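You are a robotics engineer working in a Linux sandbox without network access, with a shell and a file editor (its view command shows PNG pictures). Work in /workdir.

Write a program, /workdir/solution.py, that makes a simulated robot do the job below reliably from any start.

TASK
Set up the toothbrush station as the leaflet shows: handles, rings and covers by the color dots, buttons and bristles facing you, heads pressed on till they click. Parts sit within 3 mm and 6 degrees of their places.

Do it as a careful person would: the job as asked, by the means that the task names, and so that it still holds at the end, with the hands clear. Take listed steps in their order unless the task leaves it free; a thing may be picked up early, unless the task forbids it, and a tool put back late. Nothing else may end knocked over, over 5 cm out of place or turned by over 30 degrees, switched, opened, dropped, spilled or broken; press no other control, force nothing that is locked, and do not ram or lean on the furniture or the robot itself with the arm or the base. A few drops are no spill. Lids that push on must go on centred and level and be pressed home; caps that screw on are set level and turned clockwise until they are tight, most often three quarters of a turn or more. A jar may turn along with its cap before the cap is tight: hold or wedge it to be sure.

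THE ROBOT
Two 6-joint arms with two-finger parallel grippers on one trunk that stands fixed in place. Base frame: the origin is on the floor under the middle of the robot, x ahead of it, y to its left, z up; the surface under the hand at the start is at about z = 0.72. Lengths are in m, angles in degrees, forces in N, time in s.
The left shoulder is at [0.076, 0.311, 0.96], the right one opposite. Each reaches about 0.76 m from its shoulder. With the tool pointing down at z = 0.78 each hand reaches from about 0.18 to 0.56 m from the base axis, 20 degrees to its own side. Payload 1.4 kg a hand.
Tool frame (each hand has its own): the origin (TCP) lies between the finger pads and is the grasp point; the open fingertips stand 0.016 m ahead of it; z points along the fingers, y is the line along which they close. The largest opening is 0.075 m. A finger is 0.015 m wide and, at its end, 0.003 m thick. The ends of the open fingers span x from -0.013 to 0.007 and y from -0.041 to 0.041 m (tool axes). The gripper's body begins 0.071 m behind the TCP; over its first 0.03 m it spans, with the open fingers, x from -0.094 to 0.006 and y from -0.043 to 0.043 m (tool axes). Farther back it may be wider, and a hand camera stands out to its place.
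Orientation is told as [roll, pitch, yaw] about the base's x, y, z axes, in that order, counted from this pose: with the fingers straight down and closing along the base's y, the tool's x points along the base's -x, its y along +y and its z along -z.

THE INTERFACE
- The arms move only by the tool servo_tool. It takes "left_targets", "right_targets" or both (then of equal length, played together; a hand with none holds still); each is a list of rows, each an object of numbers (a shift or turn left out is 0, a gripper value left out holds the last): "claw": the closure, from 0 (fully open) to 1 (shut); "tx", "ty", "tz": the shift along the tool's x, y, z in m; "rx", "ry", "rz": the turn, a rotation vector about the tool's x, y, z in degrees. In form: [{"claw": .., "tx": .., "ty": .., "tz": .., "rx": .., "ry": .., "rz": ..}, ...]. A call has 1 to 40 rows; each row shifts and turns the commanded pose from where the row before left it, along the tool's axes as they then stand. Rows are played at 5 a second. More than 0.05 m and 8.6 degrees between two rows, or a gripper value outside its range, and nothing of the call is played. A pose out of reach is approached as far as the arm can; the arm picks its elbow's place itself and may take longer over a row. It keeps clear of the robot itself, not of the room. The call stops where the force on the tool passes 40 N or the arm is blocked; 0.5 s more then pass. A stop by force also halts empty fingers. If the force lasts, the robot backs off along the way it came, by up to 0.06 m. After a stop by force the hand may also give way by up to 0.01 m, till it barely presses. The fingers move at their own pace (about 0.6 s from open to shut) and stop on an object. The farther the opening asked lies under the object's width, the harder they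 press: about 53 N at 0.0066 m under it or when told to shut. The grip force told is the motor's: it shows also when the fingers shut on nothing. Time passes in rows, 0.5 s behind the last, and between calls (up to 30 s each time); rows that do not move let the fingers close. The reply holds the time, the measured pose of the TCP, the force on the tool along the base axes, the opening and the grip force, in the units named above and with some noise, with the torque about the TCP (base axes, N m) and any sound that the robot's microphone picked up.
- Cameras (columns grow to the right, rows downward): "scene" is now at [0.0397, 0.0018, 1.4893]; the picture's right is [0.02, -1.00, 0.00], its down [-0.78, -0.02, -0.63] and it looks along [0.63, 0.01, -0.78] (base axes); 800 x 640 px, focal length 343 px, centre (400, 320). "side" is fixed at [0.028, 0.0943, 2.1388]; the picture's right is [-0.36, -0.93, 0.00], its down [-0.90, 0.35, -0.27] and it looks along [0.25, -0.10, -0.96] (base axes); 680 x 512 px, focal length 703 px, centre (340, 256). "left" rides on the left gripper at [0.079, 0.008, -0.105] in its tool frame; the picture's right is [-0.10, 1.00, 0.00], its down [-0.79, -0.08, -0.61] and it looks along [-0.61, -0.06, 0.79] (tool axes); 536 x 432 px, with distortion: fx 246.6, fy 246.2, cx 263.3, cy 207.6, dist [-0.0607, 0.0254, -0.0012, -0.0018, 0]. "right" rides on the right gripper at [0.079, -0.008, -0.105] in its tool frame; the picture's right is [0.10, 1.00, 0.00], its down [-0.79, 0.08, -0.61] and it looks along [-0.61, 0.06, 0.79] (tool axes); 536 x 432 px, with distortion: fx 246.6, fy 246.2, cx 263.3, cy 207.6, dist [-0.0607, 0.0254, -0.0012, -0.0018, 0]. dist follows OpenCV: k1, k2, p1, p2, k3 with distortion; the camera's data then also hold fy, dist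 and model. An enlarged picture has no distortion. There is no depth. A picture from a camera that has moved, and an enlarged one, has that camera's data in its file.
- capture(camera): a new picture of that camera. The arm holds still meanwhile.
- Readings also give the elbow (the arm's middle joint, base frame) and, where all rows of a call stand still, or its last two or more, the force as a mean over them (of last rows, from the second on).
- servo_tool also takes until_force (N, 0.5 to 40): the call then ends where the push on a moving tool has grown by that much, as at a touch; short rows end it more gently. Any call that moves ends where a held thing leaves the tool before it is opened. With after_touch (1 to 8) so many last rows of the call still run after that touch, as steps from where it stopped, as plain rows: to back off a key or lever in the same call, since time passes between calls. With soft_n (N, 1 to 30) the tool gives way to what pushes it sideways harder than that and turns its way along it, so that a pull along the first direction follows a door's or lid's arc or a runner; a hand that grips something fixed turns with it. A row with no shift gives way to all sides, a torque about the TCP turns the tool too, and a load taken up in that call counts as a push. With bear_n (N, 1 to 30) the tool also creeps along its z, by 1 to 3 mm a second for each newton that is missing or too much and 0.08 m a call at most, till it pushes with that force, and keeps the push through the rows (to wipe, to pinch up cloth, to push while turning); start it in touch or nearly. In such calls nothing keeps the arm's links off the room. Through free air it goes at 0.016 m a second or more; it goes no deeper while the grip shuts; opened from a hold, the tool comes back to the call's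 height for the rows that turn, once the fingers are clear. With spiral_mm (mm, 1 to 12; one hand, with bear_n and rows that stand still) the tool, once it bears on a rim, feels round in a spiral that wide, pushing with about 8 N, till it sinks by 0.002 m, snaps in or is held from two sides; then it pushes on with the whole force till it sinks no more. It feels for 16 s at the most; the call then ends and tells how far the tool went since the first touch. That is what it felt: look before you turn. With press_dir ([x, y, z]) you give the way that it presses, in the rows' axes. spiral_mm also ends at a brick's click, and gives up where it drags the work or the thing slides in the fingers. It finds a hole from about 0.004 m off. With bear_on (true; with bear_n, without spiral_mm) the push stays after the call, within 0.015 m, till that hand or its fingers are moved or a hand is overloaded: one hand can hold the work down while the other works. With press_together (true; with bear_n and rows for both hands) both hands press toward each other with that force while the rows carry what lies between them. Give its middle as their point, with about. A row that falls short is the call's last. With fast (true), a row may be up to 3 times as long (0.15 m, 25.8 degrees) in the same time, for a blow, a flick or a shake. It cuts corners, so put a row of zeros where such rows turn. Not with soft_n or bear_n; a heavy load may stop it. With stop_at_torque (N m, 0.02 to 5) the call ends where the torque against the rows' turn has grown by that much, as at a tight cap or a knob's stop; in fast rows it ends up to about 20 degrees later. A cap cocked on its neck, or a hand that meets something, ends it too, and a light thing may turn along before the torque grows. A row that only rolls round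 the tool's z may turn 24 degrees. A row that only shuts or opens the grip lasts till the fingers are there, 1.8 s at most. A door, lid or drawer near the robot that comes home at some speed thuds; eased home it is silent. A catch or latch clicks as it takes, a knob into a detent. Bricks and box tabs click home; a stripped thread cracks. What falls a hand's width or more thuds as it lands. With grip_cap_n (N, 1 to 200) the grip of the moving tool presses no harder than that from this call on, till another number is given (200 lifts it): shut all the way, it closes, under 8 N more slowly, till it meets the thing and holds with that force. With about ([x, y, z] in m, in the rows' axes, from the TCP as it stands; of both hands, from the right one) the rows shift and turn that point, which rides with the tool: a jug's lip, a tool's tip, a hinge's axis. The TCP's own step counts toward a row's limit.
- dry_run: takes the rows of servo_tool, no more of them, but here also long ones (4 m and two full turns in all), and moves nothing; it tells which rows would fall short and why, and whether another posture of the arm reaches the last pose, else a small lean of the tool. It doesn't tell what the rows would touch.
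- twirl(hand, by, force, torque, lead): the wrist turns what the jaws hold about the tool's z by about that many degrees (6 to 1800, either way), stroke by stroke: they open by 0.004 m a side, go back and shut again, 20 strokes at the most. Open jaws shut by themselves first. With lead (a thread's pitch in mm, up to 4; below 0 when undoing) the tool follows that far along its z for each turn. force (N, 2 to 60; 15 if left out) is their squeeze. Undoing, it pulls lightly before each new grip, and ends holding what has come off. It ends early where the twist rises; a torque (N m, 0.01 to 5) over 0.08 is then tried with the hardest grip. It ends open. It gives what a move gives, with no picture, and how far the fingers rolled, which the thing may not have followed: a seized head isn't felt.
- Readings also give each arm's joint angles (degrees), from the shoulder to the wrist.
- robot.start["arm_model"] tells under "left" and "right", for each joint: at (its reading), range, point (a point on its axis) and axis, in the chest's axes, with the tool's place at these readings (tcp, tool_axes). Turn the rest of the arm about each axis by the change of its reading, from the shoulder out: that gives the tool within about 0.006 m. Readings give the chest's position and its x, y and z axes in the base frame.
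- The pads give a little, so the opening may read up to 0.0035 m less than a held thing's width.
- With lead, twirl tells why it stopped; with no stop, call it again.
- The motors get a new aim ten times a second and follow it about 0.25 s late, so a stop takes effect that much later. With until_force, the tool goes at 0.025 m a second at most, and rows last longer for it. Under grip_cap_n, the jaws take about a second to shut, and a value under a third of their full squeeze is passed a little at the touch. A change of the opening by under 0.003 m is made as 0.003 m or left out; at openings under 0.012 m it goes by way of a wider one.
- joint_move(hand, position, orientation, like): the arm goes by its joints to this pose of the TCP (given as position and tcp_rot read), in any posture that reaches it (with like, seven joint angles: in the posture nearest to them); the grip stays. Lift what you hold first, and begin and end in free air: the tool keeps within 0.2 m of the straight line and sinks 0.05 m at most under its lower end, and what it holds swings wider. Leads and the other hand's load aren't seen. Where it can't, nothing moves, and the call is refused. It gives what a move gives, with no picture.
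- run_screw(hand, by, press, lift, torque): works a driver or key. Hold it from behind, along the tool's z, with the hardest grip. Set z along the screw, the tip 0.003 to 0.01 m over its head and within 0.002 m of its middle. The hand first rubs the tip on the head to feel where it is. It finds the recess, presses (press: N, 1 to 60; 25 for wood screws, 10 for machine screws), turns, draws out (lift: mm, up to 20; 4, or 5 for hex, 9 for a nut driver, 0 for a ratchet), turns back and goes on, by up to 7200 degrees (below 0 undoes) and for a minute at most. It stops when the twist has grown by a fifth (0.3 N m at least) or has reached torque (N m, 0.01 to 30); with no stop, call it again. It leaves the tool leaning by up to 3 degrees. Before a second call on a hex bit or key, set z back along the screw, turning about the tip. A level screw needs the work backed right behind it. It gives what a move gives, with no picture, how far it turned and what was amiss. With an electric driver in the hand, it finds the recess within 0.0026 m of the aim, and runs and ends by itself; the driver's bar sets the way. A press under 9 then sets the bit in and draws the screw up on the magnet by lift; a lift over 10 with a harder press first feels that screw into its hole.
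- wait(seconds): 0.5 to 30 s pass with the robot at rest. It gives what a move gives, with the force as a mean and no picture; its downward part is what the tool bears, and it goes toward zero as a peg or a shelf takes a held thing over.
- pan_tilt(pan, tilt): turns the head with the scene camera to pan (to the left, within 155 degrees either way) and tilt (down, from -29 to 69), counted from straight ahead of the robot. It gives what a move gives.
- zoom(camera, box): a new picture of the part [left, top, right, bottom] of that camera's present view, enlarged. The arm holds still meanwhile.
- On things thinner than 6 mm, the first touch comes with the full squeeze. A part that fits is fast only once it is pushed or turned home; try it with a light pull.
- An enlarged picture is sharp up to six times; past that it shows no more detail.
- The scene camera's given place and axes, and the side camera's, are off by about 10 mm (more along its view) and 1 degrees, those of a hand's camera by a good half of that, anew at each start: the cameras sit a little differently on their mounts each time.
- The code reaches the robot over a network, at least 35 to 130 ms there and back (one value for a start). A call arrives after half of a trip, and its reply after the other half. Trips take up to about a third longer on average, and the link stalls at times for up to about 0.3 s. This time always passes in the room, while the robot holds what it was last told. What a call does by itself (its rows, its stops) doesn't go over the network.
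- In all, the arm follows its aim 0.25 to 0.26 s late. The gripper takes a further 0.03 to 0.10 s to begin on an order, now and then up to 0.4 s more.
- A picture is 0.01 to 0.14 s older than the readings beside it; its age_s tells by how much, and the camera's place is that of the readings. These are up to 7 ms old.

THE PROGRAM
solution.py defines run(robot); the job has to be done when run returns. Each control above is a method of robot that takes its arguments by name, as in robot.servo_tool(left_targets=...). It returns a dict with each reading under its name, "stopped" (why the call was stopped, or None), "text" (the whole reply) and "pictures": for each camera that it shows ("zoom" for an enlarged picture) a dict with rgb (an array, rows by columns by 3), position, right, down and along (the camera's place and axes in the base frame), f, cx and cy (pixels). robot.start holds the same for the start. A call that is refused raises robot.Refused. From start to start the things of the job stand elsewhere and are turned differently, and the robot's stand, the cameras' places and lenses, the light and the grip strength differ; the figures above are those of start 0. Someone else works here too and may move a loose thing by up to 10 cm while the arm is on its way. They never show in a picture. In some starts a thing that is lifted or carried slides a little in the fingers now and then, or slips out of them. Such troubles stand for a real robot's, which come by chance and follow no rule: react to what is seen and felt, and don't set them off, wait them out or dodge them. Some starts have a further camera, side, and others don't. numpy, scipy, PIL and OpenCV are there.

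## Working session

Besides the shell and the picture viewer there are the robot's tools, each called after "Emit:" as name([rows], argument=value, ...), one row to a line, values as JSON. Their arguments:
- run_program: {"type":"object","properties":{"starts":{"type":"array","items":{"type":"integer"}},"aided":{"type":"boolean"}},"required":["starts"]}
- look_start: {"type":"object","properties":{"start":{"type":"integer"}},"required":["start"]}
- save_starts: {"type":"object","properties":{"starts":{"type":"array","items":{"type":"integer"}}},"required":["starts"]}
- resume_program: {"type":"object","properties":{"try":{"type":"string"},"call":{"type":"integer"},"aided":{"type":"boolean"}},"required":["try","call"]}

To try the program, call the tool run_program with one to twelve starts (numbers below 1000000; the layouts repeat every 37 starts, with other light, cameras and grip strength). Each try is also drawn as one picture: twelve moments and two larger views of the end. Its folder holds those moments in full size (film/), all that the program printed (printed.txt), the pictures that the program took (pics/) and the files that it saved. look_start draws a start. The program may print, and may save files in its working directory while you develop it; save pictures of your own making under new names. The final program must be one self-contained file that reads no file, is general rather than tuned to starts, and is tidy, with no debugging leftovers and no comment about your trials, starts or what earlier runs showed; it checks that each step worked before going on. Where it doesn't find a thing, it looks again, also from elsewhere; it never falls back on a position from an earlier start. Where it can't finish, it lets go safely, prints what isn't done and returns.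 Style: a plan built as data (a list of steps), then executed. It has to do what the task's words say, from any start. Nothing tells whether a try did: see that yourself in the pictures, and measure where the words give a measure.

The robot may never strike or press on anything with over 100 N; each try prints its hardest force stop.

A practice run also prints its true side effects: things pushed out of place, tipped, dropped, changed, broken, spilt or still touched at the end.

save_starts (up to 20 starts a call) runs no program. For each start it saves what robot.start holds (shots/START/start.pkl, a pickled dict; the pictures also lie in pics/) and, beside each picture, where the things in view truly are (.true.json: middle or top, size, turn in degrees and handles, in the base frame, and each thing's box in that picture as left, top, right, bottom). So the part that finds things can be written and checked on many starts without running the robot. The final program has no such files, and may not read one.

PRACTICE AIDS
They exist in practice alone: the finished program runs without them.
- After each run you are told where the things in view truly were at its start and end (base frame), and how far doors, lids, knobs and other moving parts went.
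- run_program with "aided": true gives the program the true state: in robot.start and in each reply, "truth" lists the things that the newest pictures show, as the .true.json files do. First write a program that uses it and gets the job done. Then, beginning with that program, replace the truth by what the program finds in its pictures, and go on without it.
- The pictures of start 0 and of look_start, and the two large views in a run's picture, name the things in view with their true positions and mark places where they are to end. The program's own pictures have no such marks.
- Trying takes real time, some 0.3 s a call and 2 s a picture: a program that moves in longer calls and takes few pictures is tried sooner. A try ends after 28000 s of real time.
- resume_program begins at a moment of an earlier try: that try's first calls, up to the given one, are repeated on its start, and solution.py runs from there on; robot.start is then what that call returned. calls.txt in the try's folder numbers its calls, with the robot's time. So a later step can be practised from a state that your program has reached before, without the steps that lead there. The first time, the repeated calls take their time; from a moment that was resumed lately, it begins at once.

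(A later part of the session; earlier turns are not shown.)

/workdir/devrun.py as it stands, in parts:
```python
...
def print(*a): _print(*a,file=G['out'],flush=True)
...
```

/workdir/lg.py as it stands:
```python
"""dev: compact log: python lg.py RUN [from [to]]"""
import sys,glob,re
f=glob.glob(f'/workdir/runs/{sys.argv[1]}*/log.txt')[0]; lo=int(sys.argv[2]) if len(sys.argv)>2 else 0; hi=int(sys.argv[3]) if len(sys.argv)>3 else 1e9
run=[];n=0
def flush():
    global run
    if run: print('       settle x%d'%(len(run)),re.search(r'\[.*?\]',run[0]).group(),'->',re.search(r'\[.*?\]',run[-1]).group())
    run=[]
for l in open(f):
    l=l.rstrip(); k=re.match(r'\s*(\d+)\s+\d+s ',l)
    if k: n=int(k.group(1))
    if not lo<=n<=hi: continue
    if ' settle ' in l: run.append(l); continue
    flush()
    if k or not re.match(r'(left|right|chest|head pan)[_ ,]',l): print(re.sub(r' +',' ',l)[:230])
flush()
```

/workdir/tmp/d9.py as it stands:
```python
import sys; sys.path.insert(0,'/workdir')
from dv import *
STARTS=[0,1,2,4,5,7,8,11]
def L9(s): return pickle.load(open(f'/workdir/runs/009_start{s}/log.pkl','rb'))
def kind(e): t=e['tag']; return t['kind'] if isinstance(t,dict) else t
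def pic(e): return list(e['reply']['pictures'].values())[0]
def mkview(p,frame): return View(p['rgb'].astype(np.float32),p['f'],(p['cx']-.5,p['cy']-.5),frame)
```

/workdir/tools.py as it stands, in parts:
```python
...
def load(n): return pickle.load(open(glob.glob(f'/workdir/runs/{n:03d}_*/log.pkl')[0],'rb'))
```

View /workdir/start0/pics/000_scene.png

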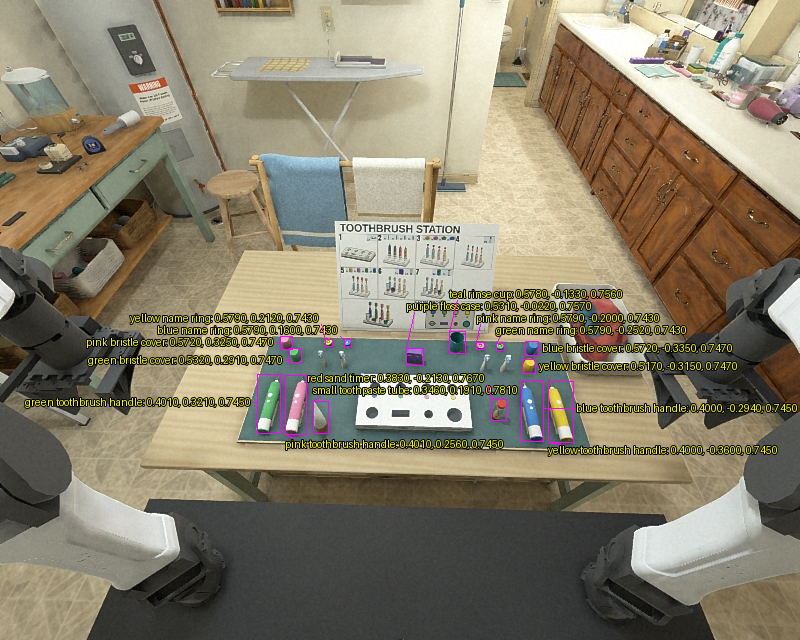

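```bash
cd /workdir && cat tmp/layouts.py && python tmp/layouts.py; cat tmp/pl.py; cat dv.py; python lg.py 016 | head -150
```

```text
import json, glob, pickle, numpy as np, sys, os
for k in sorted(int(x) for x in os.listdir('shots')):
    T={}
    for f in glob.glob(f'shots/{k}/pics/*.true.json'):
        for t in json.load(open(f))['things']: T[t['name']]=t
    s=pickle.load(open(f'shots/{k}/start.pkl','rb'))
    hs=[T.get(c+' toothbrush handle') for c in ('green','pink','blue','yellow')]
    ref=np.array([0.321,0.256,-0.294,-0.36])+0.0195
    P=np.array([h['centre'][:2] for h in hs if h]); r=np.array([x for x,h in zip(ref,hs) if h])
    A=np.linalg.lstsq(np.c_[np.ones(len(r)),r],P,rcond=None)[0]
    o=A[0]; ey=A[1]/np.linalg.norm(A[1]); ex=np.array([ey[1],-ey[0]]); yaw=np.degrees(np.arctan2(ex[1],ex[0]))
    print('== start',k,'origin',o.round(3),'yaw %.1f'%yaw,'cams',list(s['pictures']),'head',s['text'].split('\n')[-1],'L',s['left_position'],s['left_tcp_rot'],'R',s['right_position'],s['right_tcp_rot'], 'scene',s['pictures']['scene']['position'],s['pictures']['scene']['f'],s['pictures']['scene']['rgb'].shape)
    out=[]
    for n in sorted(T,key=lambda n:n.split()[-1]):
        t=T[n]; d=np.array(t['centre'][:2])-o
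        if 'handle' in n and k>1 or 'ring' in n and k>1: continue
        out.append('%s %s(%.3f %.3f %.3f y%.0f t%d)'%(n.split()[0],n.split()[-1],d@ex,d@ey,t['centre'][2],(t['yaw']-yaw+180)%360-180,t['tilt']))
    print('   ','; '.join(out))
== start 0 origin [ 0.4  -0.02] yaw -0.1 cams ['scene', 'right', 'left', 'side'] head head pan, tilt: [1.2, 50.9] L [0.2557, 0.4699, 1.0136] [0.8, 0.3, 0.6] R [0.2666, -0.4538, 0.9862] [-0.6, 0.9, -0.6] scene [0.0397 0.0018 1.4893] 343.0 (640, 800, 3)
    purple case(0.131 -0.002 0.757 y-96 t0); blue cover(0.172 -0.315 0.747 y139 t0); green cover(0.131 0.311 0.747 y0 t0); pink cover(0.171 0.345 0.747 y-90 t0); yellow cover(0.117 -0.295 0.747 y-90 t0); teal cup(0.178 -0.113 0.756 y-176 t0); blue handle(-0.000 -0.275 0.745 y-90 t90); green handle(-0.000 0.341 0.745 y-90 t90); pink handle(0.000 0.276 0.745 y-90 t90); yellow handle(0.000 -0.341 0.745 y-90 t90); blue ring(0.178 0.180 0.743 y-90 t0); green ring(0.179 -0.232 0.743 y-90 t0); pink ring(0.179 -0.180 0.743 y-90 t0); yellow ring(0.178 0.232 0.743 y-90 t0); red timer(-0.017 -0.194 0.767 y-122 t0); small tube(-0.055 0.210 0.781 y-169 t0)
== start 1 origin [ 0.3  -0.02] yaw -0.1 cams ['scene', 'right', 'left', 'side'] head head pan, tilt: [1.0, 63.8] L [0.2894, 0.167, 1.0225] [-0.7, 0.0, -0.4] R [0.2636, -0.0725, 1.0139] [-0.1, -0.9, 1.1] scene [2.2800e-02 1.2000e-03 1.4717e+00] 374.3 (640, 800, 3)
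    purple case(0.194 -0.148 0.757 y-176 t0); blue cover(0.166 -0.351 0.747 y-143 t0); green cover(0.116 0.295 0.747 y-90 t0); pink cover(0.133 0.397 0.747 y92 t0); yellow cover(0.117 -0.295 0.747 y-90 t0); teal cup(0.270 -0.262 0.744 y90 t0); blue handle(-0.000 -0.274 0.745 y-90 t90); green handle(-0.000 0.341 0.745 y-90 t90); pink handle(0.000 0.276 0.745 y-90 t90); yellow handle(0.000 -0.341 0.745 y-90 t90); blue ring(0.178 0.180 0.743 y-90 t0); green ring(0.179 -0.232 0.743 y-90 t0); pink ring(0.179 -0.180 0.743 y-90 t0); yellow ring(0.178 0.232 0.743 y-90 t0); red timer(-0.063 -0.173 0.767 y60 t0); small tube(0.061 0.180 0.781 y-156 t0)
== start 2 origin [ 0.35 -0.02] yaw -0.1 cams ['scene', 'right', 'left', 'side'] head head pan, tilt: [-4.9, 59.1] L [0.3439, 0.1921, 0.9562] [-0.9, 0.0, -0.4] R [0.2673, -0.4556, 0.9534] [0.0, 1.0, -0.7] scene [ 0.0291 -0.0065  1.4776] 403.3 (640, 800, 3)
    purple case(0.166 0.023 0.757 y-102 t0); blue cover(0.152 -0.368 0.747 y-169 t0); green cover(0.116 0.295 0.747 y-90 t0); pink cover(0.186 0.319 0.747 y68 t0); yellow cover(0.117 -0.295 0.747 y-90 t0); teal cup(-0.041 -0.182 0.756 y95 t0); red timer(0.027 -0.184 0.767 y97 t0); small tube(-0.072 0.217 0.781 y-147 t0)
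== start 3 origin [ 0.35 -0.02] yaw -0.1 cams ['scene', 'right', 'left', 'side'] head head pan, tilt: [7.5, 53.4] L [0.2577, 0.4669, 1.0104] [0.5, 0.4, 0.6] R [0.2663, -0.4584, 0.9527] [-0.2, 1.0, -0.8] scene [0.036  0.0108 1.4855] 349.2 (640, 800, 3)
    purple case(0.143 0.019 0.757 y-152 t0); blue cover(0.195 -0.353 0.747 y47 t0); green cover(0.116 0.295 0.747 y-90 t0); pink cover(0.196 0.311 0.747 y144 t0); yellow cover(0.131 -0.319 0.747 y-168 t0); teal cup(0.012 -0.175 0.756 y156 t0); red timer(-0.045 -0.219 0.767 y-94 t0); small tube(-0.058 0.201 0.781 y-54 t0)
== start 4 origin [ 0.4  -0.02] yaw -0.0 cams ['scene', 'right', 'left', 'side'] head head pan, tilt: [7.0, 64.6] L [0.2553, 0.4714, 0.999] [-0.3, 0.3, 0.7] R [0.2714, -0.453, 0.9531] [-0.1, 0.8, -0.7] scene [0.0212 0.0082 1.4708] 346.9 (640, 800, 3)
    purple case(0.053 -0.170 0.757 y123 t0); blue cover(0.149 -0.349 0.747 y38 t0); green cover(0.120 0.313 0.747 y7 t0); pink cover(0.162 0.420 0.732 y-180 t90); yellow cover(0.117 -0.295 0.747 y-90 t0); teal cup(0.122 0.003 0.756 y59 t0); red timer(-0.047 -0.219 0.767 y148 t0); small tube(0.039 0.195 0.781 y165 t0)
== start 5 origin [0.35 0.03] yaw -0.1 cams ['scene', 'right', 'left', 'side'] head head pan, tilt: [4.7, 60.4] L [0.3228, 0.228, 0.9862] [-0.4, -0.2, -0.4] R [0.3189, -0.088, 0.9561] [0.9, 0.3, 0.7] scene [0.0274 0.0061 1.4759] 314.5 (640, 800, 3)
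    purple case(0.097 0.079 0.757 y97 t0); blue cover(0.203 -0.384 0.747 y162 t0); green cover(0.116 0.295 0.747 y-90 t0); pink cover(0.191 0.426 0.732 y1 t90); yellow cover(0.148 -0.298 0.747 y159 t0); teal cup(0.175 0.037 0.756 y-176 t0); red timer(0.232 -0.096 0.757 y109 t45); small tube(0.000 0.224 0.781 y38 t0)
== start 6 origin [0.4  0.03] yaw -0.1 cams ['scene', 'right', 'left', 'side'] head head pan, tilt: [2.6, 65.4] L [0.2943, 0.557, 0.9556] [1.0, -0.2, 0.9] R [0.2797, -0.4356, 0.9514] [0.0, 1.4, -0.7] scene [0.0204 0.0031 1.4699] 387.8 (640, 800, 3)
    purple case(0.176 -0.007 0.757 y-33 t0); blue cover(0.197 -0.319 0.747 y-35 t0); green cover(0.116 0.295 0.747 y-90 t0); pink cover(0.157 0.315 0.747 y-73 t0); yellow cover(0.112 -0.278 0.747 y8 t0); teal cup(0.195 -0.079 0.756 y-54 t0); red timer(0.054 -0.206 0.767 y-14 t0); small tube(0.055 0.207 0.781 y168 t0)
== start 7 origin [ 0.35 -0.07] yaw -0.1 cams ['scene', 'right', 'left', 'side'] head head pan, tilt: [-9.4, 62.4] L [0.3073, 0.1298, 0.9553] [-0.4, -0.2, -0.8] R [0.3108, -0.1133, 0.9554] [0.8, 0.4, 0.9] scene [ 0.0238 -0.0116  1.4735] 327.7 (640, 800, 3)
    purple case(0.106 0.025 0.757 y-123 t0); blue cover(0.223 -0.380 0.732 y85 t90); green cover(0.116 0.295 0.747 y-90 t0); pink cover(0.167 0.420 0.735 y-148 t0); yellow cover(0.117 -0.295 0.747 y-90 t0); teal cup(0.150 -0.072 0.756 y-96 t0); red timer(-0.063 -0.165 0.767 y40 t0); small tube(-0.016 0.224 0.781 y-105 t0)
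== start 8 origin [ 0.4  -0.02] yaw -0.1 cams ['scene', 'right', 'left', 'side'] head head pan, tilt: [-0.1, 67.9] L [0.3156, 0.5331, 0.9557] [0.8, -0.7, 0.8] R [0.2699, -0.4547, 0.9958] [-0.6, 0.2, -0.7] scene [ 1.6800e-02 -2.0000e-04  1.4671e+00] 366.4 (640, 800, 3)
    purple case(0.116 0.045 0.757 y5 t0); blue cover(0.194 -0.387 0.747 y114 t0); green cover(0.116 0.295 0.747 y-90 t0); pink cover(0.193 0.369 0.747 y-4 t0); yellow cover(0.125 -0.309 0.747 y-167 t0); teal cup(0.167 -0.037 0.756 y79 t0); red timer(0.275 -0.255 0.755 y-120 t0); small tube(-0.079 0.197 0.781 y-52 t0)
== start 9 origin [0.4  0.03] yaw -0.1 cams ['scene', 'right', 'left', 'side'] head head pan, tilt: [1.7, 52.0] L [0.2382, 0.4898, 0.9831] [0.5, 0.4, 0.7] R [0.3217, -0.0847, 0.9557] [-0.2, -0.3, 1.0] scene [0.0384 0.0025 1.4876] 386.6 (640, 800, 3)
    purple case(0.128 0.091 0.757 y0 t0); blue cover(0.180 -0.365 0.747 y-147 t0); green cover(0.116 0.295 0.747 y-90 t0); pink cover(0.140 0.349 0.747 y-90 t0); yellow cover(0.161 -0.282 0.747 y162 t0); teal cup(0.119 0.022 0.756 y70 t0); red timer(0.184 -0.100 0.767 y149 t0); small tube(-0.076 0.190 0.781 y130 t0)
== start 10 origin [ 0.3  -0.07] yaw -0.1 cams ['scene', 'right', 'left', 'side'] head head pan, tilt: [-9.5, 63.6] L [0.3102, 0.1208, 0.9952] [-0.2, 0.1, -0.9] R [0.3001, -0.1403, 0.9799] [0.6, 0.4, 0.7] scene [ 0.0222 -0.0115  1.472 ] 323.4 (640, 800, 3)
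    purple case(0.170 0.075 0.757 y22 t0); blue cover(0.141 -0.375 0.747 y171 t0); green cover(0.116 0.295 0.747 y-90 t0); pink cover(0.156 0.337 0.747 y-63 t0); yellow cover(0.113 -0.275 0.747 y101 t0); teal cup(0.163 0.000 0.756 y-135 t0); red timer(0.048 -0.178 0.767 y103 t0); small tube(0.169 0.274 0.781 y-10 t0)
== start 11 origin [ 0.35 -0.07] yaw -0.1 cams ['scene', 'right', 'left', 'side'] head head pan, tilt: [-3.4, 61.1] L [0.2719, 0.4515, 1.0162] [0.6, 0.4, 0.6] R [0.2507, -0.4734, 0.9997] [-0.9, 0.1, -0.8] scene [ 0.0265 -0.0043  1.475 ] 360.1 (640, 800, 3)
    purple case(0.127 0.103 0.757 y-153 t0); blue cover(0.134 -0.339 0.747 y12 t0); green cover(0.115 0.322 0.747 y140 t0); pink cover(0.177 0.432 0.733 y2 t90); yellow cover(0.117 -0.295 0.747 y-90 t0); teal cup(0.186 0.083 0.756 y97 t0); red timer(0.173 -0.012 0.767 y-116 t0); small tube(-0.068 0.201 0.781 y-114 t0)
import sys
exec(open('sv.py').read().split('ims=[]')[0])
def describe(part,g):
    h=g.hold; pitch=np.degrees(np.arctan2(-h[2,0],-h[2,2])); c=apply(h,np.array([-3,0,0.]))
    return '%s cost %.1f pitch %.0f side %.0f tcp z %.0f open %.0f q %s'%(g.arm.name,g.cost,pitch,np.degrees(np.arctan2(-h[0,1],h[1,1])),h[2,3],g.opening,g.arm.joints_for(part.world()@h).round())
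for s in map(int,sys.argv[1:]):
    L=L9(s); r=R(L); J=Job(r); S=J.scene; last=[e for e in L if kind(e)=='head'][0]['reply']
    for a in S.arms: a.absorb(last)
    S.find_station(); S.survey([S.picture('scene',h) for h in MAT_HALVES]); print('==',s)
    for st in PLAN:
        p,pl=J.part_for(st),J.place_for(st); t=time.process_time(); g=choose_grasp(S,p,pl,p.kind.period); t=time.process_time()-t
        o=''
        if np.isfinite(g.cost):
            d=describe(p,g); p.parent=g.arm.tool; p.local=inverse(g.hold); g.arm.opening=g.opening-17; sp=choose_turn(S,g.arm,p,pl,p.kind.period)
            o=g.arm.joints_for(pl.pose()@sp@g.hold).round() if sp is not None else None
        else: d='NONE'
        print(f'{str(p)[4:]:14}',d,o,'%.1fs'%t); p.parent=pl.host(); p.local=pl.local; p.state='placed'
"""dev helpers on top of main.py"""
import sys; sys.path.insert(0,'/workdir')
import main as m
from main import *
from tools import sheet, load
import pickle,time
np.set_printoptions(suppress=True,linewidth=200,precision=2)
def overlay(view,targets,bodies,k=2,crop=True,pad=25):
    im=cv2.resize(np.clip(view.image,0,255).astype(np.uint8),None,fx=k,fy=k,interpolation=cv2.INTER_CUBIC); P=[]
    for b in targets:
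        o=Outline(view,b,bodies)
        if len(o.points)<4: continue
        o.search(1.); sl=np.maximum(1.,.35*o.scale); off,r,_=o.choose(np.zeros(len(o.points)),sl[:,None]); P.append(o.pixels)
        for u,a,rr,s in zip((o.pixels+.5)*k-.5,off,r,sl):
            cv2.circle(im,tuple(np.round(u*16).astype(int)),18,(0,255,0) if abs(a)<s and rr>.15 else (255,0,255),-1,cv2.LINE_AA,4)
    if crop and P:
        P=np.vstack(P); a=np.maximum(P.min(0)-pad,0).astype(int)*k; b=(P.max(0)+pad).astype(int)*k; im=im[a[1]:b[1],a[0]:b[0]]
    return im
def fitsheet(ims,path='/workdir/tmp/a.png',cols=4,size=470):
    o=[]
    for i in ims:
        s=size/max(i.shape[:2]); o.append(cv2.resize(i,None,fx=s,fy=s,interpolation=cv2.INTER_AREA if s<1 else cv2.INTER_CUBIC))
    sheet(o,path,cols)
def old_view(l,M):
    """view from old logs; M in metres, base frame of start 0"""
    p=l['pic']; M=M.copy(); M[:3,3]=(M[:3,3]-[.4045,-.0195,.766])*1e3
    return View(p['rgb'].astype(np.float32),p['f'],(p['cx']-.5,p['cy']-.5),Frame(M))
 255 0s GRASP green head left cost 4.1 pitch 30 side 15 z 21 open 31 cpu 1
 255 0s travel right 28 15.2
 257 294s travel left 28 27.2
 259 299s look green head 0.92/182 | tool [0.2 -0.2 0.1 0.1 0.0 -0.0] green head [0.5 -0.2 0.0 0.0 0.1 0.4]
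       settle x2 [1.5 -0.1 -0.1 0.2 0.2 0.3] -> [-0.2 0.3 0.0 0.1 -0.2 0.2]
 262 305s look green head 0.89/189 | tool [0.6 -0.6 -0.1 0.0 0.0 0.2] green head [0.1 0.8 0.0 -0.0 -0.0 0.3]
       settle x2 [-0.4 -2.4 -0.8 0.2 -0.2 0.1] -> [-0.3 -0.3 -0.7 -0.0 -0.2 0.2]
 265 308s gripped green head 12.6 37.9
 267 310s look green head 0.85/160 | tool [0.0 0.0 0.0 0.0 0.0 0.0] green head [-0.3 -0.1 0.1 -0.3 -0.2 -1.5]
 267 310s travel left 28 14.0
 270 314s look st 0.95/624 green head 0.77/178 green handle 0.65/322 green ring 0.73/105 | tool [0.6 0.4 -0.8 0.1 0.3 -0.1] green head [0.0 0.2 0.0 0.3 -0.2 -0.7] green handle [0.2 0.1 0.0 0.1 -0.1 0.0]
       settle x5 [-0.0 1.2 0.1 0.0 -0.0 -0.3] -> [0.5 -0.3 0.3 -0.2 -0.2 0.1]
 277 321s look st 0.94/659 green head 0.86/80 green handle 0.64/309 green ring 0.82/105 | tool [-0.4 0.7 0.3 -0.1 0.0 -0.0] green head [0.1 -0.0 -0.0 0.0 -0.0 -0.1] green handle [0.1 0.0 0.0 -0.0 -0.0 0.0]
       settle x2 [1.2 1.2 0.3 -0.2 -0.1 0.0] -> [0.4 0.1 0.2 -0.3 -0.0 -0.1]
 280 322s look st 0.94/664 green head 0.98/86 green handle 0.65/309 green ring 0.86/104 | tool [0.2 -0.1 -0.1 0.0 0.1 -0.0] green head [0.0 0.0 -0.0 0.0 -0.0 -0.1] green handle [0.0 -0.0 0.0 -0.0 -0.0 -0.0]
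       settle x1 [0.3 -0.2 0.2 -0.3 0.0 -0.1] -> [0.3 -0.2 0.2 -0.3 0.0 -0.1]
 280 322s lined up green head [0.7 -0.7 5.3 -0.5 0.0 -0.2]
 282 326s lowered green head [-0.6 0.1 -3.6 0.2 0.7 -0.2]
 284 326s look st 0.94/597 green head 0.83/144 green handle 0.59/276 green ring 0.88/88 | tool [-0.1 -0.0 -0.1 0.0 -0.0 -0.0] green head [0.5 0.1 -0.2 0.2 -0.5 -0.7] green handle [0.1 -0.0 -0.0 -0.1 0.2 -0.0]
 284 326s seen green head [-0.6 -0.0 -3.7 0.4 0.0 -0.9]
 285 328s seated green head [2.5 -1.8 7.1 -0.1 -0.8 -0.7] [0.7, -1.0, 3.2]
 286 330s press 8 [0.0 2.4 1.3 2.0 -1.6 0.1] [-1.0, -0.2, 6.4] [-0.01, -0.09, -0.04] [32.6 28.9 112.4] time_s: 329.8
 287 331s press 14 [-0.0 4.3 2.4 2.9 -3.0 0.2] [0.9, -0.8, 12.9] [0.07, -0.08, -0.02] [28.3 30.8 109.5] time_s: 331.1
 288 332s press 20 [0.0 6.0 3.5 5.1 -4.5 0.0] [0.8, -0.2, 16.7] [0.04, -0.15, 0.02] [25.0 32.3 103.8] time_s: 332.5
heard: snap
 289 334s press 26 [0.0 8.1 4.9 6.6 -6.0 -0.0] [0.1, 0.2, 23.0] [0.0, -0.2, 0.03] [22.7 33.2 100.6] time_s: 333.9
 290 335s press 32 [0.1 9.6 6.3 8.3 -7.4 -0.0] [0.9, -0.3, 28.4] [-0.06, -0.31, 0.03] [20.9 33.6 94.8] time_s: 335.2
 291 337s pressed green head [-3.1 -0.2 -0.9 0.4 0.6 -0.9]
 297 344s look st 0.95/563 green head 0.78/200 green handle 0.49/209 green ring 0.86/28 | tool [0.3 -0.3 -0.4 0.1 0.1 -0.1] green head [0.6 -0.4 1.4 -1.0 0.1 -1.6]
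 297 344s placed green head [-1.7 -0.3 0.9 -0.6 0.6 -2.4]
 297 344s == saved Step(sort='head', colour='green')
 297 344s GRASP green cover left cost 2.2 pitch 30 side -0 z 22 open 42 cpu 3
 298 345s travel left 28 25.0
 300 352s look green cover 0.88/110 | tool [0.8 -0.9 0.2 0.2 0.2 -0.0] green cover [0.4 0.8 -0.0 0.1 -0.0 -0.0]
       settle x2 [1.5 -0.9 -0.0 -0.0 0.2 -0.0] -> [-0.4 -0.2 0.1 -0.2 -0.2 -0.0]
 303 357s look green cover 0.75/111 | tool [0.2 -0.2 -0.0 0.0 0.0 -0.0] green cover [0.2 0.2 0.0 0.0 0.0 0.0]
       settle x2 [-2.9 -2.7 -0.1 0.1 -0.3 0.0] -> [0.0 -0.2 -0.5 -0.2 0.1 0.0]
 306 361s gripped green cover 24.6 13.6
 308 364s look green cover 0.52/89 | tool [0.0 0.0 0.0 0.0 0.0 0.0] green cover [0.1 -0.1 0.2 -0.1 -0.4 0.0]
 308 364s travel left 28 13.1
 311 369s look st 0.99/627 green cover 0.71/128 green handle 0.42/184 green head 0.76/282 green ring 0.95/16 | tool [0.5 0.8 -0.6 -0.2 0.2 -0.1] green cover [0.2 -0.0 -0.1 -0.2 -0.3 -0.0] green handle [0.0 0.1 -0.1 -0.1 -0.2 0.1]
       settle x4 [1.4 1.6 0.4 0.0 -0.3 0.0] -> [-0.2 -0.3 -0.3 -0.2 -0.1 0.0]
 316 373s look st 0.99/612 green cover 0.70/125 green handle 0.46/184 green head 0.76/211 green ring 0.90/16 | tool [0.2 0.7 0.1 -0.1 0.0 -0.1] green cover [0.0 -0.0 0.0 -0.1 -0.1 -0.0] green handle [-0.1 0.1 0.0 0.1 -0.1 -0.0]
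       settle x2 [-0.2 1.2 -0.4 -0.3 -0.1 0.0] -> [0.1 0.4 -0.3 -0.5 -0.1 0.0]
 319 375s look st 0.99/606 green cover 0.67/127 green handle 0.52/184 green head 0.78/211 green ring 0.90/16 | tool [0.2 -0.1 0.2 0.0 0.1 -0.0] green cover [0.1 -0.0 -0.0 -0.0 -0.1 -0.0] green handle [-0.1 0.1 -0.0 0.0 0.0 -0.2]
       settle x1 [0.1 0.2 -0.4 -0.5 -0.2 0.0] -> [0.1 0.2 -0.4 -0.5 -0.2 0.0]
 319 375s lined up green cover [0.2 0.1 3.0 -1.0 -0.3 1.7]
 321 378s lowered green cover [-0.3 -0.2 -5.4 -1.0 0.7 1.6]
 323 378s look st 0.98/520 green cover 0.72/126 green handle 0.52/184 green head 0.79/163 green ring 0.98/16 | tool [-0.3 0.1 -0.3 0.0 -0.1 -0.0] green cover [-0.2 0.0 0.1 -0.0 0.2 0.0] green handle [-0.1 0.1 -0.1 0.0 0.0 -0.4]
 323 378s seen green cover [-0.4 -0.1 -4.8 -1.0 0.9 2.0]
 324 382s seated green cover [1.0 -0.1 1.2 -1.0 0.1 2.0] [-0.5, 0.9, -0.2]
 330 387s look st 0.99/708 green cover 0.93/171 green handle 0.52/184 green head 0.93/87 green ring 0.80/16 | tool [-0.3 -0.5 -0.9 0.2 -0.1 -0.1] green cover [-1.4 -0.2 0.4 0.7 -0.5 -0.0]
 330 387s placed green cover [-0.3 -0.0 1.8 -0.4 -0.2 -37.9]
 truth green bristle cover 330 [0.438, 0.011, 0.922] -38.0 0
 330 387s == saved Step(sort='cover', colour='green')
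 330 387s GRASP floss right cost 6.8 pitch 30 side -90 z 44 open 33 cpu 6
 330 387s travel left 28 23.8
 332 393s travel right 28 22.1
 334 398s look st 1.00/22 floss 0.90/154 | tool [1.5 -0.2 -0.2 0.0 0.2 0.2] floss [2.4 -0.1 -0.1 -0.2 0.2 6.8]
       settle x2 [0.6 0.8 -0.4 1.1 0.2 2.0] -> [0.5 0.0 -0.4 1.1 0.1 1.6]
 338 404s look st 1.00/72 floss 0.71/100 | tool [0.3 -0.5 -0.1 -0.0 -0.1 -0.0] floss [0.1 -0.2 -0.0 -0.0 0.1 0.0]
       settle x2 [0.1 -1.7 -0.7 0.1 0.0 -0.0] -> [0.4 -0.3 -0.6 0.0 -0.0 0.1]
 341 408s gripped floss 15.6 15.8
 343 410s look st 1.00/145 floss 0.72/98 | tool [0.7 -0.2 0.4 0.0 0.1 0.0] floss [-0.3 0.2 1.2 0.7 0.3 -0.5]
 343 410s travel right 18 7.8
 346 420s look st 0.98/1106 floss 0.66/174 green handle 0.48/105 | tool [0.3 0.5 -0.0 -0.2 0.1 0.0] floss [-0.2 1.6 1.1 0.3 0.2 0.2]
       settle x5 [2.2 2.0 0.1 0.3 -0.0 0.2] -> [-0.1 0.3 0.3 -0.2 0.5 0.2]
 352 426s look st 0.97/1010 floss 0.71/144 | tool [-0.0 0.1 -0.0 -0.0 -0.0 -0.0] floss [-0.0 0.0 0.0 -0.0 0.1 0.1]
       settle x1 [0.3 0.4 0.3 -0.2 0.6 0.4] -> [0.3 0.4 0.3 -0.2 0.6 0.4]
 352 426s lined up floss [-1.9 -1.5 5.7 -0.4 1.2 0.5]
 355 431s lowered floss [0.5 0.7 -5.2 0.4 0.3 0.4]
 357 431s look st 0.98/943 floss 0.63/100 green handle 0.15/35 | tool [0.2 -0.2 -0.3 0.0 -0.0 -0.0] floss [-0.1 0.3 -0.5 0.2 0.1 0.0]
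 357 431s seen floss [0.2 1.3 -5.6 0.6 0.4 0.5]
 358 434s seated floss [0.7 0.5 0.5 0.6 0.5 0.6] [0.2, -0.1, 0.3]
 364 440s look st 0.98/1142 floss 0.91/127 | tool [-0.1 0.2 0.2 0.0 -0.0 0.1] floss [-0.2 -0.1 -0.5 0.3 0.2 0.0]
 364 440s placed floss [-0.1 -0.7 0.1 1.1 -1.2 -179.4]
 truth purple floss case 364 [0.37, 0.01, 0.765] -89.0 0
 364 440s == saved Step(sort='floss', colour=None)
 364 440s GRASP cup right cost 2.5 pitch 20 side 15 z 45 open 57 cpu 13
 365 441s travel right 28 1.5
 367 448s look cup 0.94/274 | tool [0.4 1.5 0.4 -0.4 0.1 0.1] cup [0.1 -1.0 0.1 -0.1 -0.1 0.0]
       settle x2 [-0.2 1.9 -0.1 -0.3 -0.0 -0.0] -> [0.2 0.0 -0.1 0.1 0.0 -0.0]
 370 452s look cup 0.75/257 | tool [0.9 0.2 0.6 -0.0 0.1 -0.0] cup [0.6 -0.1 0.3 -0.0 -0.0 0.0]
       settle x1 [0.6 0.8 -0.1 0.1 0.0 -0.0] -> [0.6 0.8 -0.1 0.1 0.0 -0.0]
 372 455s gripped cup 38.1 7.6
 374 457s look cup 0.58/240 | tool [0.0 0.0 0.0 0.0 0.0 0.0] cup [-1.0 -0.8 1.9 -0.3 -0.8 0.0]
 374 457s travel right 28 16.0
 377 462s look st 1.00/1130 cup 0.48/298 green handle 0.52/184 floss 0.85/131 green cover 0.94/19 green head 0.85/55 green ring 0.90/16 | tool [-0.8 -1.4 -0.7 0.1 -0.2 0.1] cup [-0.0 -0.3 1.6 -0.6 0.3 0.0]
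       settle x5 [-0.6 -2.1 0.0 -0.4 0.3 -0.0] -> [0.6 0.6 0.1 0.0 -0.4 0.0]
 383 467s look st 0.99/974 cup 0.42/223 green handle 0.51/184 floss 0.88/104 green head 0.86/45 green ring 1.00/16 | tool [0.1 -0.1 -0.2 -0.0 -0.0 0.1] cup [0.0 -0.0 0.0 -0.0 -0.0 -0.0]
       settle x1 [0.3 0.3 0.1 0.1 -0.4 0.0] -> [0.3 0.3 0.1 0.1 -0.4 0.0]
 383 467s lined up cup [3.0 0.8 5.0 0.1 -0.9 0.5]
 384 469s lowered cup [-0.6 -0.5 -1.9 -0.1 0.2 0.4]
 386 469s look st 0.99/919 cup 0.40/292 green handle 0.50/184 floss 0.89/129 green head 0.91/55 green ring 1.00/16 | tool [-0.2 0.6 -0.1 -0.1 0.0 -0.1] cup [0.5 0.2 0.6 0.4 -1.1 -0.0]
 386 469s seen cup [-0.0 0.3 -1.1 0.3 -0.9 0.5]
       settle x4 [-3.2 0.7 -0.3 0.1 -0.1 0.0] -> [-0.5 -0.1 -0.2 0.1 -0.2 0.0]
 392 475s look st 0.99/959 cup 0.35/243 green handle 0.50/184 floss 0.89/104 green head 0.86/45 green ring 1.00/16 | tool [0.2 -0.1 0.1 0.0 0.0 0.0] cup [-0.0 0.0 -0.0 0.0 0.0 0.0]
       settle x1 [-0.6 -0.4 -0.3 0.0 -0.2 0.0] -> [-0.6 -0.4 -0.3 0.0 -0.2 0.0]
 392 475s lined up cup [1.6 0.2 3.5 0.1 -0.4 0.4]
 394 479s lowered cup [-0.4 -0.2 -3.9 -0.1 0.4 0.4]
 396 479s look st 0.98/968 cup 0.49/232 green handle 0.51/184 floss 0.89/129 green head 0.91/55 green ring 1.00/16 | tool [-0.5 0.0 -0.3 -0.0 -0.1 -0.0] cup [0.5 0.3 -0.0 0.2 -0.4 -0.0]
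 396 479s seen cup [0.5 0.2 -3.5 0.2 -0.1 0.4]
 397 482s seated cup [0.5 0.6 0.8 0.3 -0.3 0.4] [-1.8, -0.6, 0.0]
 403 488s look st 0.97/876 cup 0.64/275 green handle 0.53/184 floss 0.89/90 green head 0.89/44 green ring 0.90/16 | tool [0.2 0.7 0.2 0.0 0.0 -0.1] cup [-0.4 -0.4 -1.6 -0.3 0.3 -0.0]
 403 488s placed cup [0.3 0.2 -0.7 0.0 0.1 20.4]
 truth teal rinse cup 403 [0.371, -0.113, 0.764] -158.0 0
 403 488s == saved Step(sort='cup', colour=None)
 403 488s GRASP timer right cost 0.7 pitch 30 side 15 z 69 open 37 cpu 16
 404 490s travel right 28 20.4
 406 493s look st 1.00/138 timer 0.59/172 | tool [-0.5 0.4 -0.0 -0.2 -0.1 0.1] timer [-0.0 -0.1 0.1 0.0 0.0 0.0]
       settle x2 [0.7 0.8 0.1 -0.1 0.1 0.0] -> [0.3 -0.1 0.2 0.0 0.0 0.0]
 409 498s look st 0.99/150 timer 0.47/173 | tool [-0.4 -0.2 -0.3 -0.0 -0.0 0.0] timer [0.1 0.0 -0.1 0.1 -0.0 -0.0]
       settle x1 [-0.0 0.1 -0.1 0.1 -0.1 0.0] -> [-0.0 0.1 -0.1 0.1 -0.1 0.0]
 411 501s gripped timer 19.2 14.5
 413 504s look st 1.00/231 timer 0.52/155 | tool [0.3 -0.8 0.1 0.1 0.0 0.1] timer [0.2 -0.1 0.1 -0.2 -0.0 0.0]
 413 504s travel right 28 16.0
 416 508s look st 0.98/1362 timer 0.38/210 green handle 0.52/247 cup 0.68/308 floss 0.83/174 green cover 0.89/21 green head 0.85/55 green ring 0.67/16 | tool [0.3 -0.6 -0.2 0.2 0.1 0.0] timer [-0.5 -0.7 0.2 -0.4 0.2 0.0]
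       settle x7 [-2.3 -1.2 -0.2 -0.3 0.3 -0.0] -> [-0.2 0.0 0.1 -0.1 -0.3 0.0]
 424 516s look st 0.98/1029 timer 0.31/168 green handle 0.47/193 cup 0.57/236 floss 0.83/145 green head 0.93/47 green ring 0.90/16 | tool [0.3 0.2 0.0 -0.0 0.1 -0.0] timer [0.1 -0.0 -0.1 -0.0 -0.0 -0.0]
       settle x1 [-0.6 0.3 0.0 -0.1 -0.3 0.0] -> [-0.6 0.3 0.0 -0.1 -0.3 0.0]
 424 516s lined up timer [2.1 0.5 4.6 -0.3 -0.6 0.5]
 426 519s lowered timer [-1.2 -0.2 -4.6 -0.5 0.6 0.5]
 428 519s look st 0.97/1115 timer 0.38/137 green handle 0.49/176 cup 0.59/230 floss 0.77/175 green head 0.88/55 green ring 0.80/16 | tool [-0.0 -0.2 -0.1 0.0 -0.1 0.0] timer [-1.4 -0.3 -0.1 -0.2 1.1 0.0]
 428 519s seen timer [-2.4 -0.7 -4.6 -0.7 1.6 0.5]
 429 522s seated timer [-1.2 -0.1 0.2 -0.7 1.7 0.5] [-1.5, -0.9, 1.2]
 435 528s look st 0.97/1060 timer 0.68/111 green handle 0.41/222 cup 0.68/158 floss 0.76/168 green head 0.85/55 green ring 0.60/16 | tool [-0.1 0.9 -0.0 -0.0 0.0 -0.2] timer [-0.4 0.2 0.2 0.6 -0.6 0.0]
 435 528s placed timer [-1.3 -0.9 0.6 -0.4 1.0 30.5]
 truth red sand timer 435 [0.371, -0.053, 0.775] -91.0 0
 435 528s == saved Step(sort='timer', colour=None)
 435 528s GRASP tube left cost 2.8 pitch 30 side -90 z 51 open 45 cpu 19
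 435 528s travel right 28 19.9
 437 535s travel left 28 23.8
 439 540s look st 1.00/88 tube 0.71/228 | tool [-0.6 -0.5 -0.6 0.1 -0.0 -0.1] tube [-0.1 -0.5 -0.6 -0.2 0.0 -0.8]
       settle x2 [0.9 -0.7 -0.2 0.0 0.2 -0.2] -> [0.0 0.4 -0.1 -0.2 0.0 -0.2]
 442 548s look st 0.92/119 tube 0.75/258 | tool [0.5 -1.2 -0.4 0.2 0.1 0.1] tube [-0.0 -0.2 -0.2 0.2 0.2 -0.4]
       settle x2 [-0.2 -2.8 -0.6 0.0 -0.1 -0.2] -> [0.1 -0.4 -0.7 -0.2 -0.1 -0.1]
 445 553s gripped tube 21.3 9.9
 447 556s look st 1.00/139 tube 0.69/200 | tool [-0.5 1.1 0.4 -0.2 -0.1 -0.1] tube [-1.3 -0.3 -0.7 0.3 1.0 -3.2]
 447 556s travel left 28 16.0
 450 561s look st 0.97/1281 tube 0.56/249 green handle 0.61/391 floss 0.84/90 timer 0.28/90 green cover 0.83/32 green head 0.74/67 green ring 0.88/27 | tool [1.1 1.1 -1.2 -0.1 0.2 -0.2] tube [2.4 1.9 1.0 0.7 -1.6 -0.4]
       settle x7 [2.5 3.4 -0.1 0.5 -0.9 0.1] -> [0.1 -0.4 0.6 -0.2 -0.4 0.4]
 458 569s look st 0.94/961 tube 0.51/195 green handle 0.52/230 floss 0.76/90 timer 0.30/90 green head 0.87/50 green ring 0.80/16 | tool [-0.1 -0.3 0.4 0.1 -0.0 0.1] tube [-0.0 0.2 -0.0 0.1 0.0 -0.0]
       settle x1 [-0.1 -0.8 0.5 -0.2 -0.4 0.3] -> [-0.1 -0.8 0.5 -0.2 -0.4 0.3]
 458 569s lined up tube [2.9 -2.2 6.4 -0.4 -0.7 0.4]
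 461 574s lowered tube [-0.5 -0.5 -5.7 0.5 0.5 0.4]
 463 574s look st 0.94/950 tube 0.55/133 green handle 0.48/258 floss 0.76/90 timer 0.32/90 green cover 1.00/18 green head 0.88/55 green ring 0.90/16 | tool [0.5 0.2 -0.4 -0.0 -0.1 -0.0] tube [-0.0 0.1 0.1 -0.1 -0.0 0.1]
 463 574s seen tube [-0.3 0.2 -5.4 0.3 0.5 0.6]
 464 577s seated tube [-0.6 0.0 0.0 0.1 0.1 0.4] [-2.2, 1.7, -1.3]
 470 585s look st 0.97/1361 tube 0.80/124 green handle 0.43/366 cup 0.49/105 floss 0.84/115 timer 0.29/146 green cover 1.00/18 green head 0.84/55 green ring 0.70/16 | tool [-0.5 0.1 0.1 -0.0 0.0 0.1] tube [-0.1 -0.0 -0.2 -0.0 -0.1
 470 585s placed tube [-0.6 -0.0 0.0 -0.0 0.0 1.1]
```

```bash
cd /workdir && ls runs/016_start0 runs/016_start0/pics | head -40; du -sh runs/016_start0 runs; df -h /workdir | tail -1; head -5 runs/016_start0/calls.txt; tail -3 runs/016_start0/calls.txt; python - <<'E'
import pickle
L=pickle.load(open('runs/016_start0/calls.pkl','rb'))
for n,name,kw,r in L:
    if r.get('heard'): print(n,name,repr(r['heard']), list(r))
E
cat tmp/sv.py; cat tools.py
```

```text
runs/016_start0:
calls.pkl
calls.txt
data.pkl
film
film.png
log.txt
looks
pics
printed.txt
solution.py
states

runs/016_start0/pics:
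290_zoom.json
290_zoom.png
295_zoom.json
295_zoom.png
298_zoom.json
298_zoom.png
304_zoom.json
304_zoom.png
306_zoom.json
306_zoom.png
307_zoom.json
307_zoom.png
313_zoom.json
313_zoom.png
314_zoom.json
314_zoom.png
316_zoom.json
316_zoom.png
317_zoom.json
317_zoom.png
320_zoom.json
320_zoom.png
321_zoom.json
321_zoom.png
334_zoom.json
334_zoom.png
68M	runs/016_start0
1.5G	runs
/dev/vda        252G  3.1G   79G   4% /
1 0.1 s capture
2 0.1 s capture
3 0.9 s joint_move
4 1.7 s joint_move
5 2.9 s pan_tilt
468 585.2 s servo_tool
469 585.2 s zoom
470 585.3 s zoom
288 servo_tool 'snap' ['stopped', 'text', 'time_s', 'left_position', 'left_tcp_rot', 'left_contact_force', 'left_torque', 'left_grip_width', 'left_finger_force', 'left_joint angles', 'left_elbow', 'right_position', 'right_tcp_rot', 'right_contact_force', 'right_torque', 'right_grip_width', 'right_finger_force', 'right_joint angles', 'right_elbow', "left joints allow a turn about the tool's z of", 'chest position', 'chest axes', 'head pan, tilt', 'heard']
from d9 import *
from c9 import Stub
import json,glob,sys
def truth(s):
    T={}
    for f in glob.glob(f'/workdir/shots/{s}/pics/*.true.json'):
        for t in json.load(open(f))['things']: T[t['name']]=t
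    return T
class R(Stub):
    def __init__(s,L): Stub.__init__(s,L); s.P={k:[pic(e) for e in L if kind(e)==k] for k in('scene','tile','st')}; s.z=[s.P['scene'][0],s.P['st'][0]]+s.P['tile'][:2]
    def capture(s,camera): return {'pictures':{camera:s.P['scene'][0] if camera=='scene' else s.start['pictures'][camera]}}
    def zoom(s,camera,box): return {'pictures':{'zoom':s.z.pop(0)}}
    def pan_tilt(s,**k): pass
    def wait(s,**k): pass
ims=[]
import os
if os.environ.get("V"): m.note=lambda p,*a:print("\n   ",p,*[x if isinstance(x,str) else round(float(x),2) for x in a],end=" ") if any(w in str(p) for w in os.environ["V"].split(",")) else None
for s in map(int,sys.argv[1:]) if len(sys.argv)>1 else STARTS:
    L=L9(s); O=L[0]['O']+(2.5,-.5,-4); r=R(L); S=Scene(r); last=[e for e in L if kind(e)=='head'][0]['reply']
    for a in S.arms: a.absorb(last)
    t=time.process_time(); ok=S.find_station(); t1=time.process_time()
    print('==',s,ok,'base err',to_twist(S.base@shift(*O)).round(1),S.dots,'leaflet',to_twist(S.leaflet.local).round(0),S.gains['scene'])
    V=[S.picture('scene',h) for h in MAT_HALVES]; S.survey(V); print('t %.1f %.1f'%(t1-t,time.process_time()-t1),end=' '); T=truth(s)
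    for p in S.parts:
        if p.state=='unseen': print('MISSING',p,end='; '); continue
        if p.sort=='head': print('head',to_twist(p.local)[[0,1,5]].round(0),end='; '); continue
        t=[t for n,t in T.items() if (p.sort in n or p.sort=='floss' and 'case' in n) and (p.colour or '') in n][0]
        d=p.middle()-(np.array(t['centre'])*1e3-O); tilt=angle_between(p.local[:3,2],Z); yaw=np.degrees(np.arctan2(p.local[1,0],p.local[0,0]))
        dy=wrap(yaw-t['yaw']-90,180) if p.sort in('tube','floss') else angle_between(p.local[:3,0],-Z) if p.sort=='handle' else 0
        if norm(d)>3 or abs(tilt-t['tilt'])>3 or abs(dy)>4: print('OFF',p,d.round(1),round(tilt),t['tilt'],round(dy),end='; ')
    t=time.process_time(); b=[p.local for p in S.parts]; S.survey(V); print('again %.1f'%(time.process_time()-t),[str(p) for p,x in zip(S.parts,b) if p.local is not x])
    ims+=[overlay(v,S.seen()+[S.leaflet],S.bodies(),crop=False) for v in V]
fitsheet(ims[:4],cols=2,size=800)
import numpy as np, cv2, pickle, glob
def sheet(ims,path,cols=3,w=None):
    if w: ims=[cv2.resize(i,(w,int(round(i.shape[0]*w/i.shape[1]))),interpolation=cv2.INTER_AREA if w<i.shape[1] else cv2.INTER_CUBIC) for i in ims]
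    H=max(i.shape[0] for i in ims); W=max(i.shape[1] for i in ims); n=(len(ims)+cols-1)//cols
    o=np.zeros((H*n,W*min(cols,len(ims)),3),np.uint8)
    for k,i in enumerate(ims): o[k//cols*H:k//cols*H+i.shape[0],k%cols*W:k%cols*W+i.shape[1]]=i
    cv2.imwrite(path,o[...,::-1])
def load(n): return pickle.load(open(glob.glob(f'/workdir/runs/{n:03d}_*/log.pkl')[0],'rb'))
```

```bash
cd /workdir; ls runs/016_start0/pics/*.png | wc -l; ls -la src; grep -n "class Place" src/*.py
```

```text
75
total 124
drwxr-xr-x 2 agent agent  4096 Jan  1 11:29 .
drwxr-xr-x 9 agent agent  4096 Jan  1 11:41 ..
-rw-r--r-- 1 agent agent  5503 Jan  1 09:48 10_geometry.py
-rw-r--r-- 1 agent agent  4377 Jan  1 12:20 20_pieces.py
-rw-r--r-- 1 agent agent  3483 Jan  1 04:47 25_solids.py
-rw-r--r-- 1 agent agent  5309 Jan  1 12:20 30_shapes.py
-rw-r--r-- 1 agent agent  3242 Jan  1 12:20 32_kinds.py
-rw-r--r-- 1 agent agent  2190 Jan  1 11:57 35_colour.py
-rw-r--r-- 1 agent agent 10928 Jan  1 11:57 40_fitting.py
-rw-r--r-- 1 agent agent  3820 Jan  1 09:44 45_seeking.py
-rw-r--r-- 1 agent agent 13386 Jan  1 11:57 50_arm.py
-rw-r--r-- 1 agent agent  3030 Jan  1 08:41 55_routes.py
-rw-r--r-- 1 agent agent 15439 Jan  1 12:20 60_scene.py
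-rw-r--r-- 1 agent agent  8445 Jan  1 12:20 70_grasps.py
-rw-r--r-- 1 agent agent 11133 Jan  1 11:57 80_job.py
-rw-r--r-- 1 agent agent   422 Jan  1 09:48 90_plan.py
src/70_grasps.py:19:class Place:
src/80_job.py:7:class Place:
```

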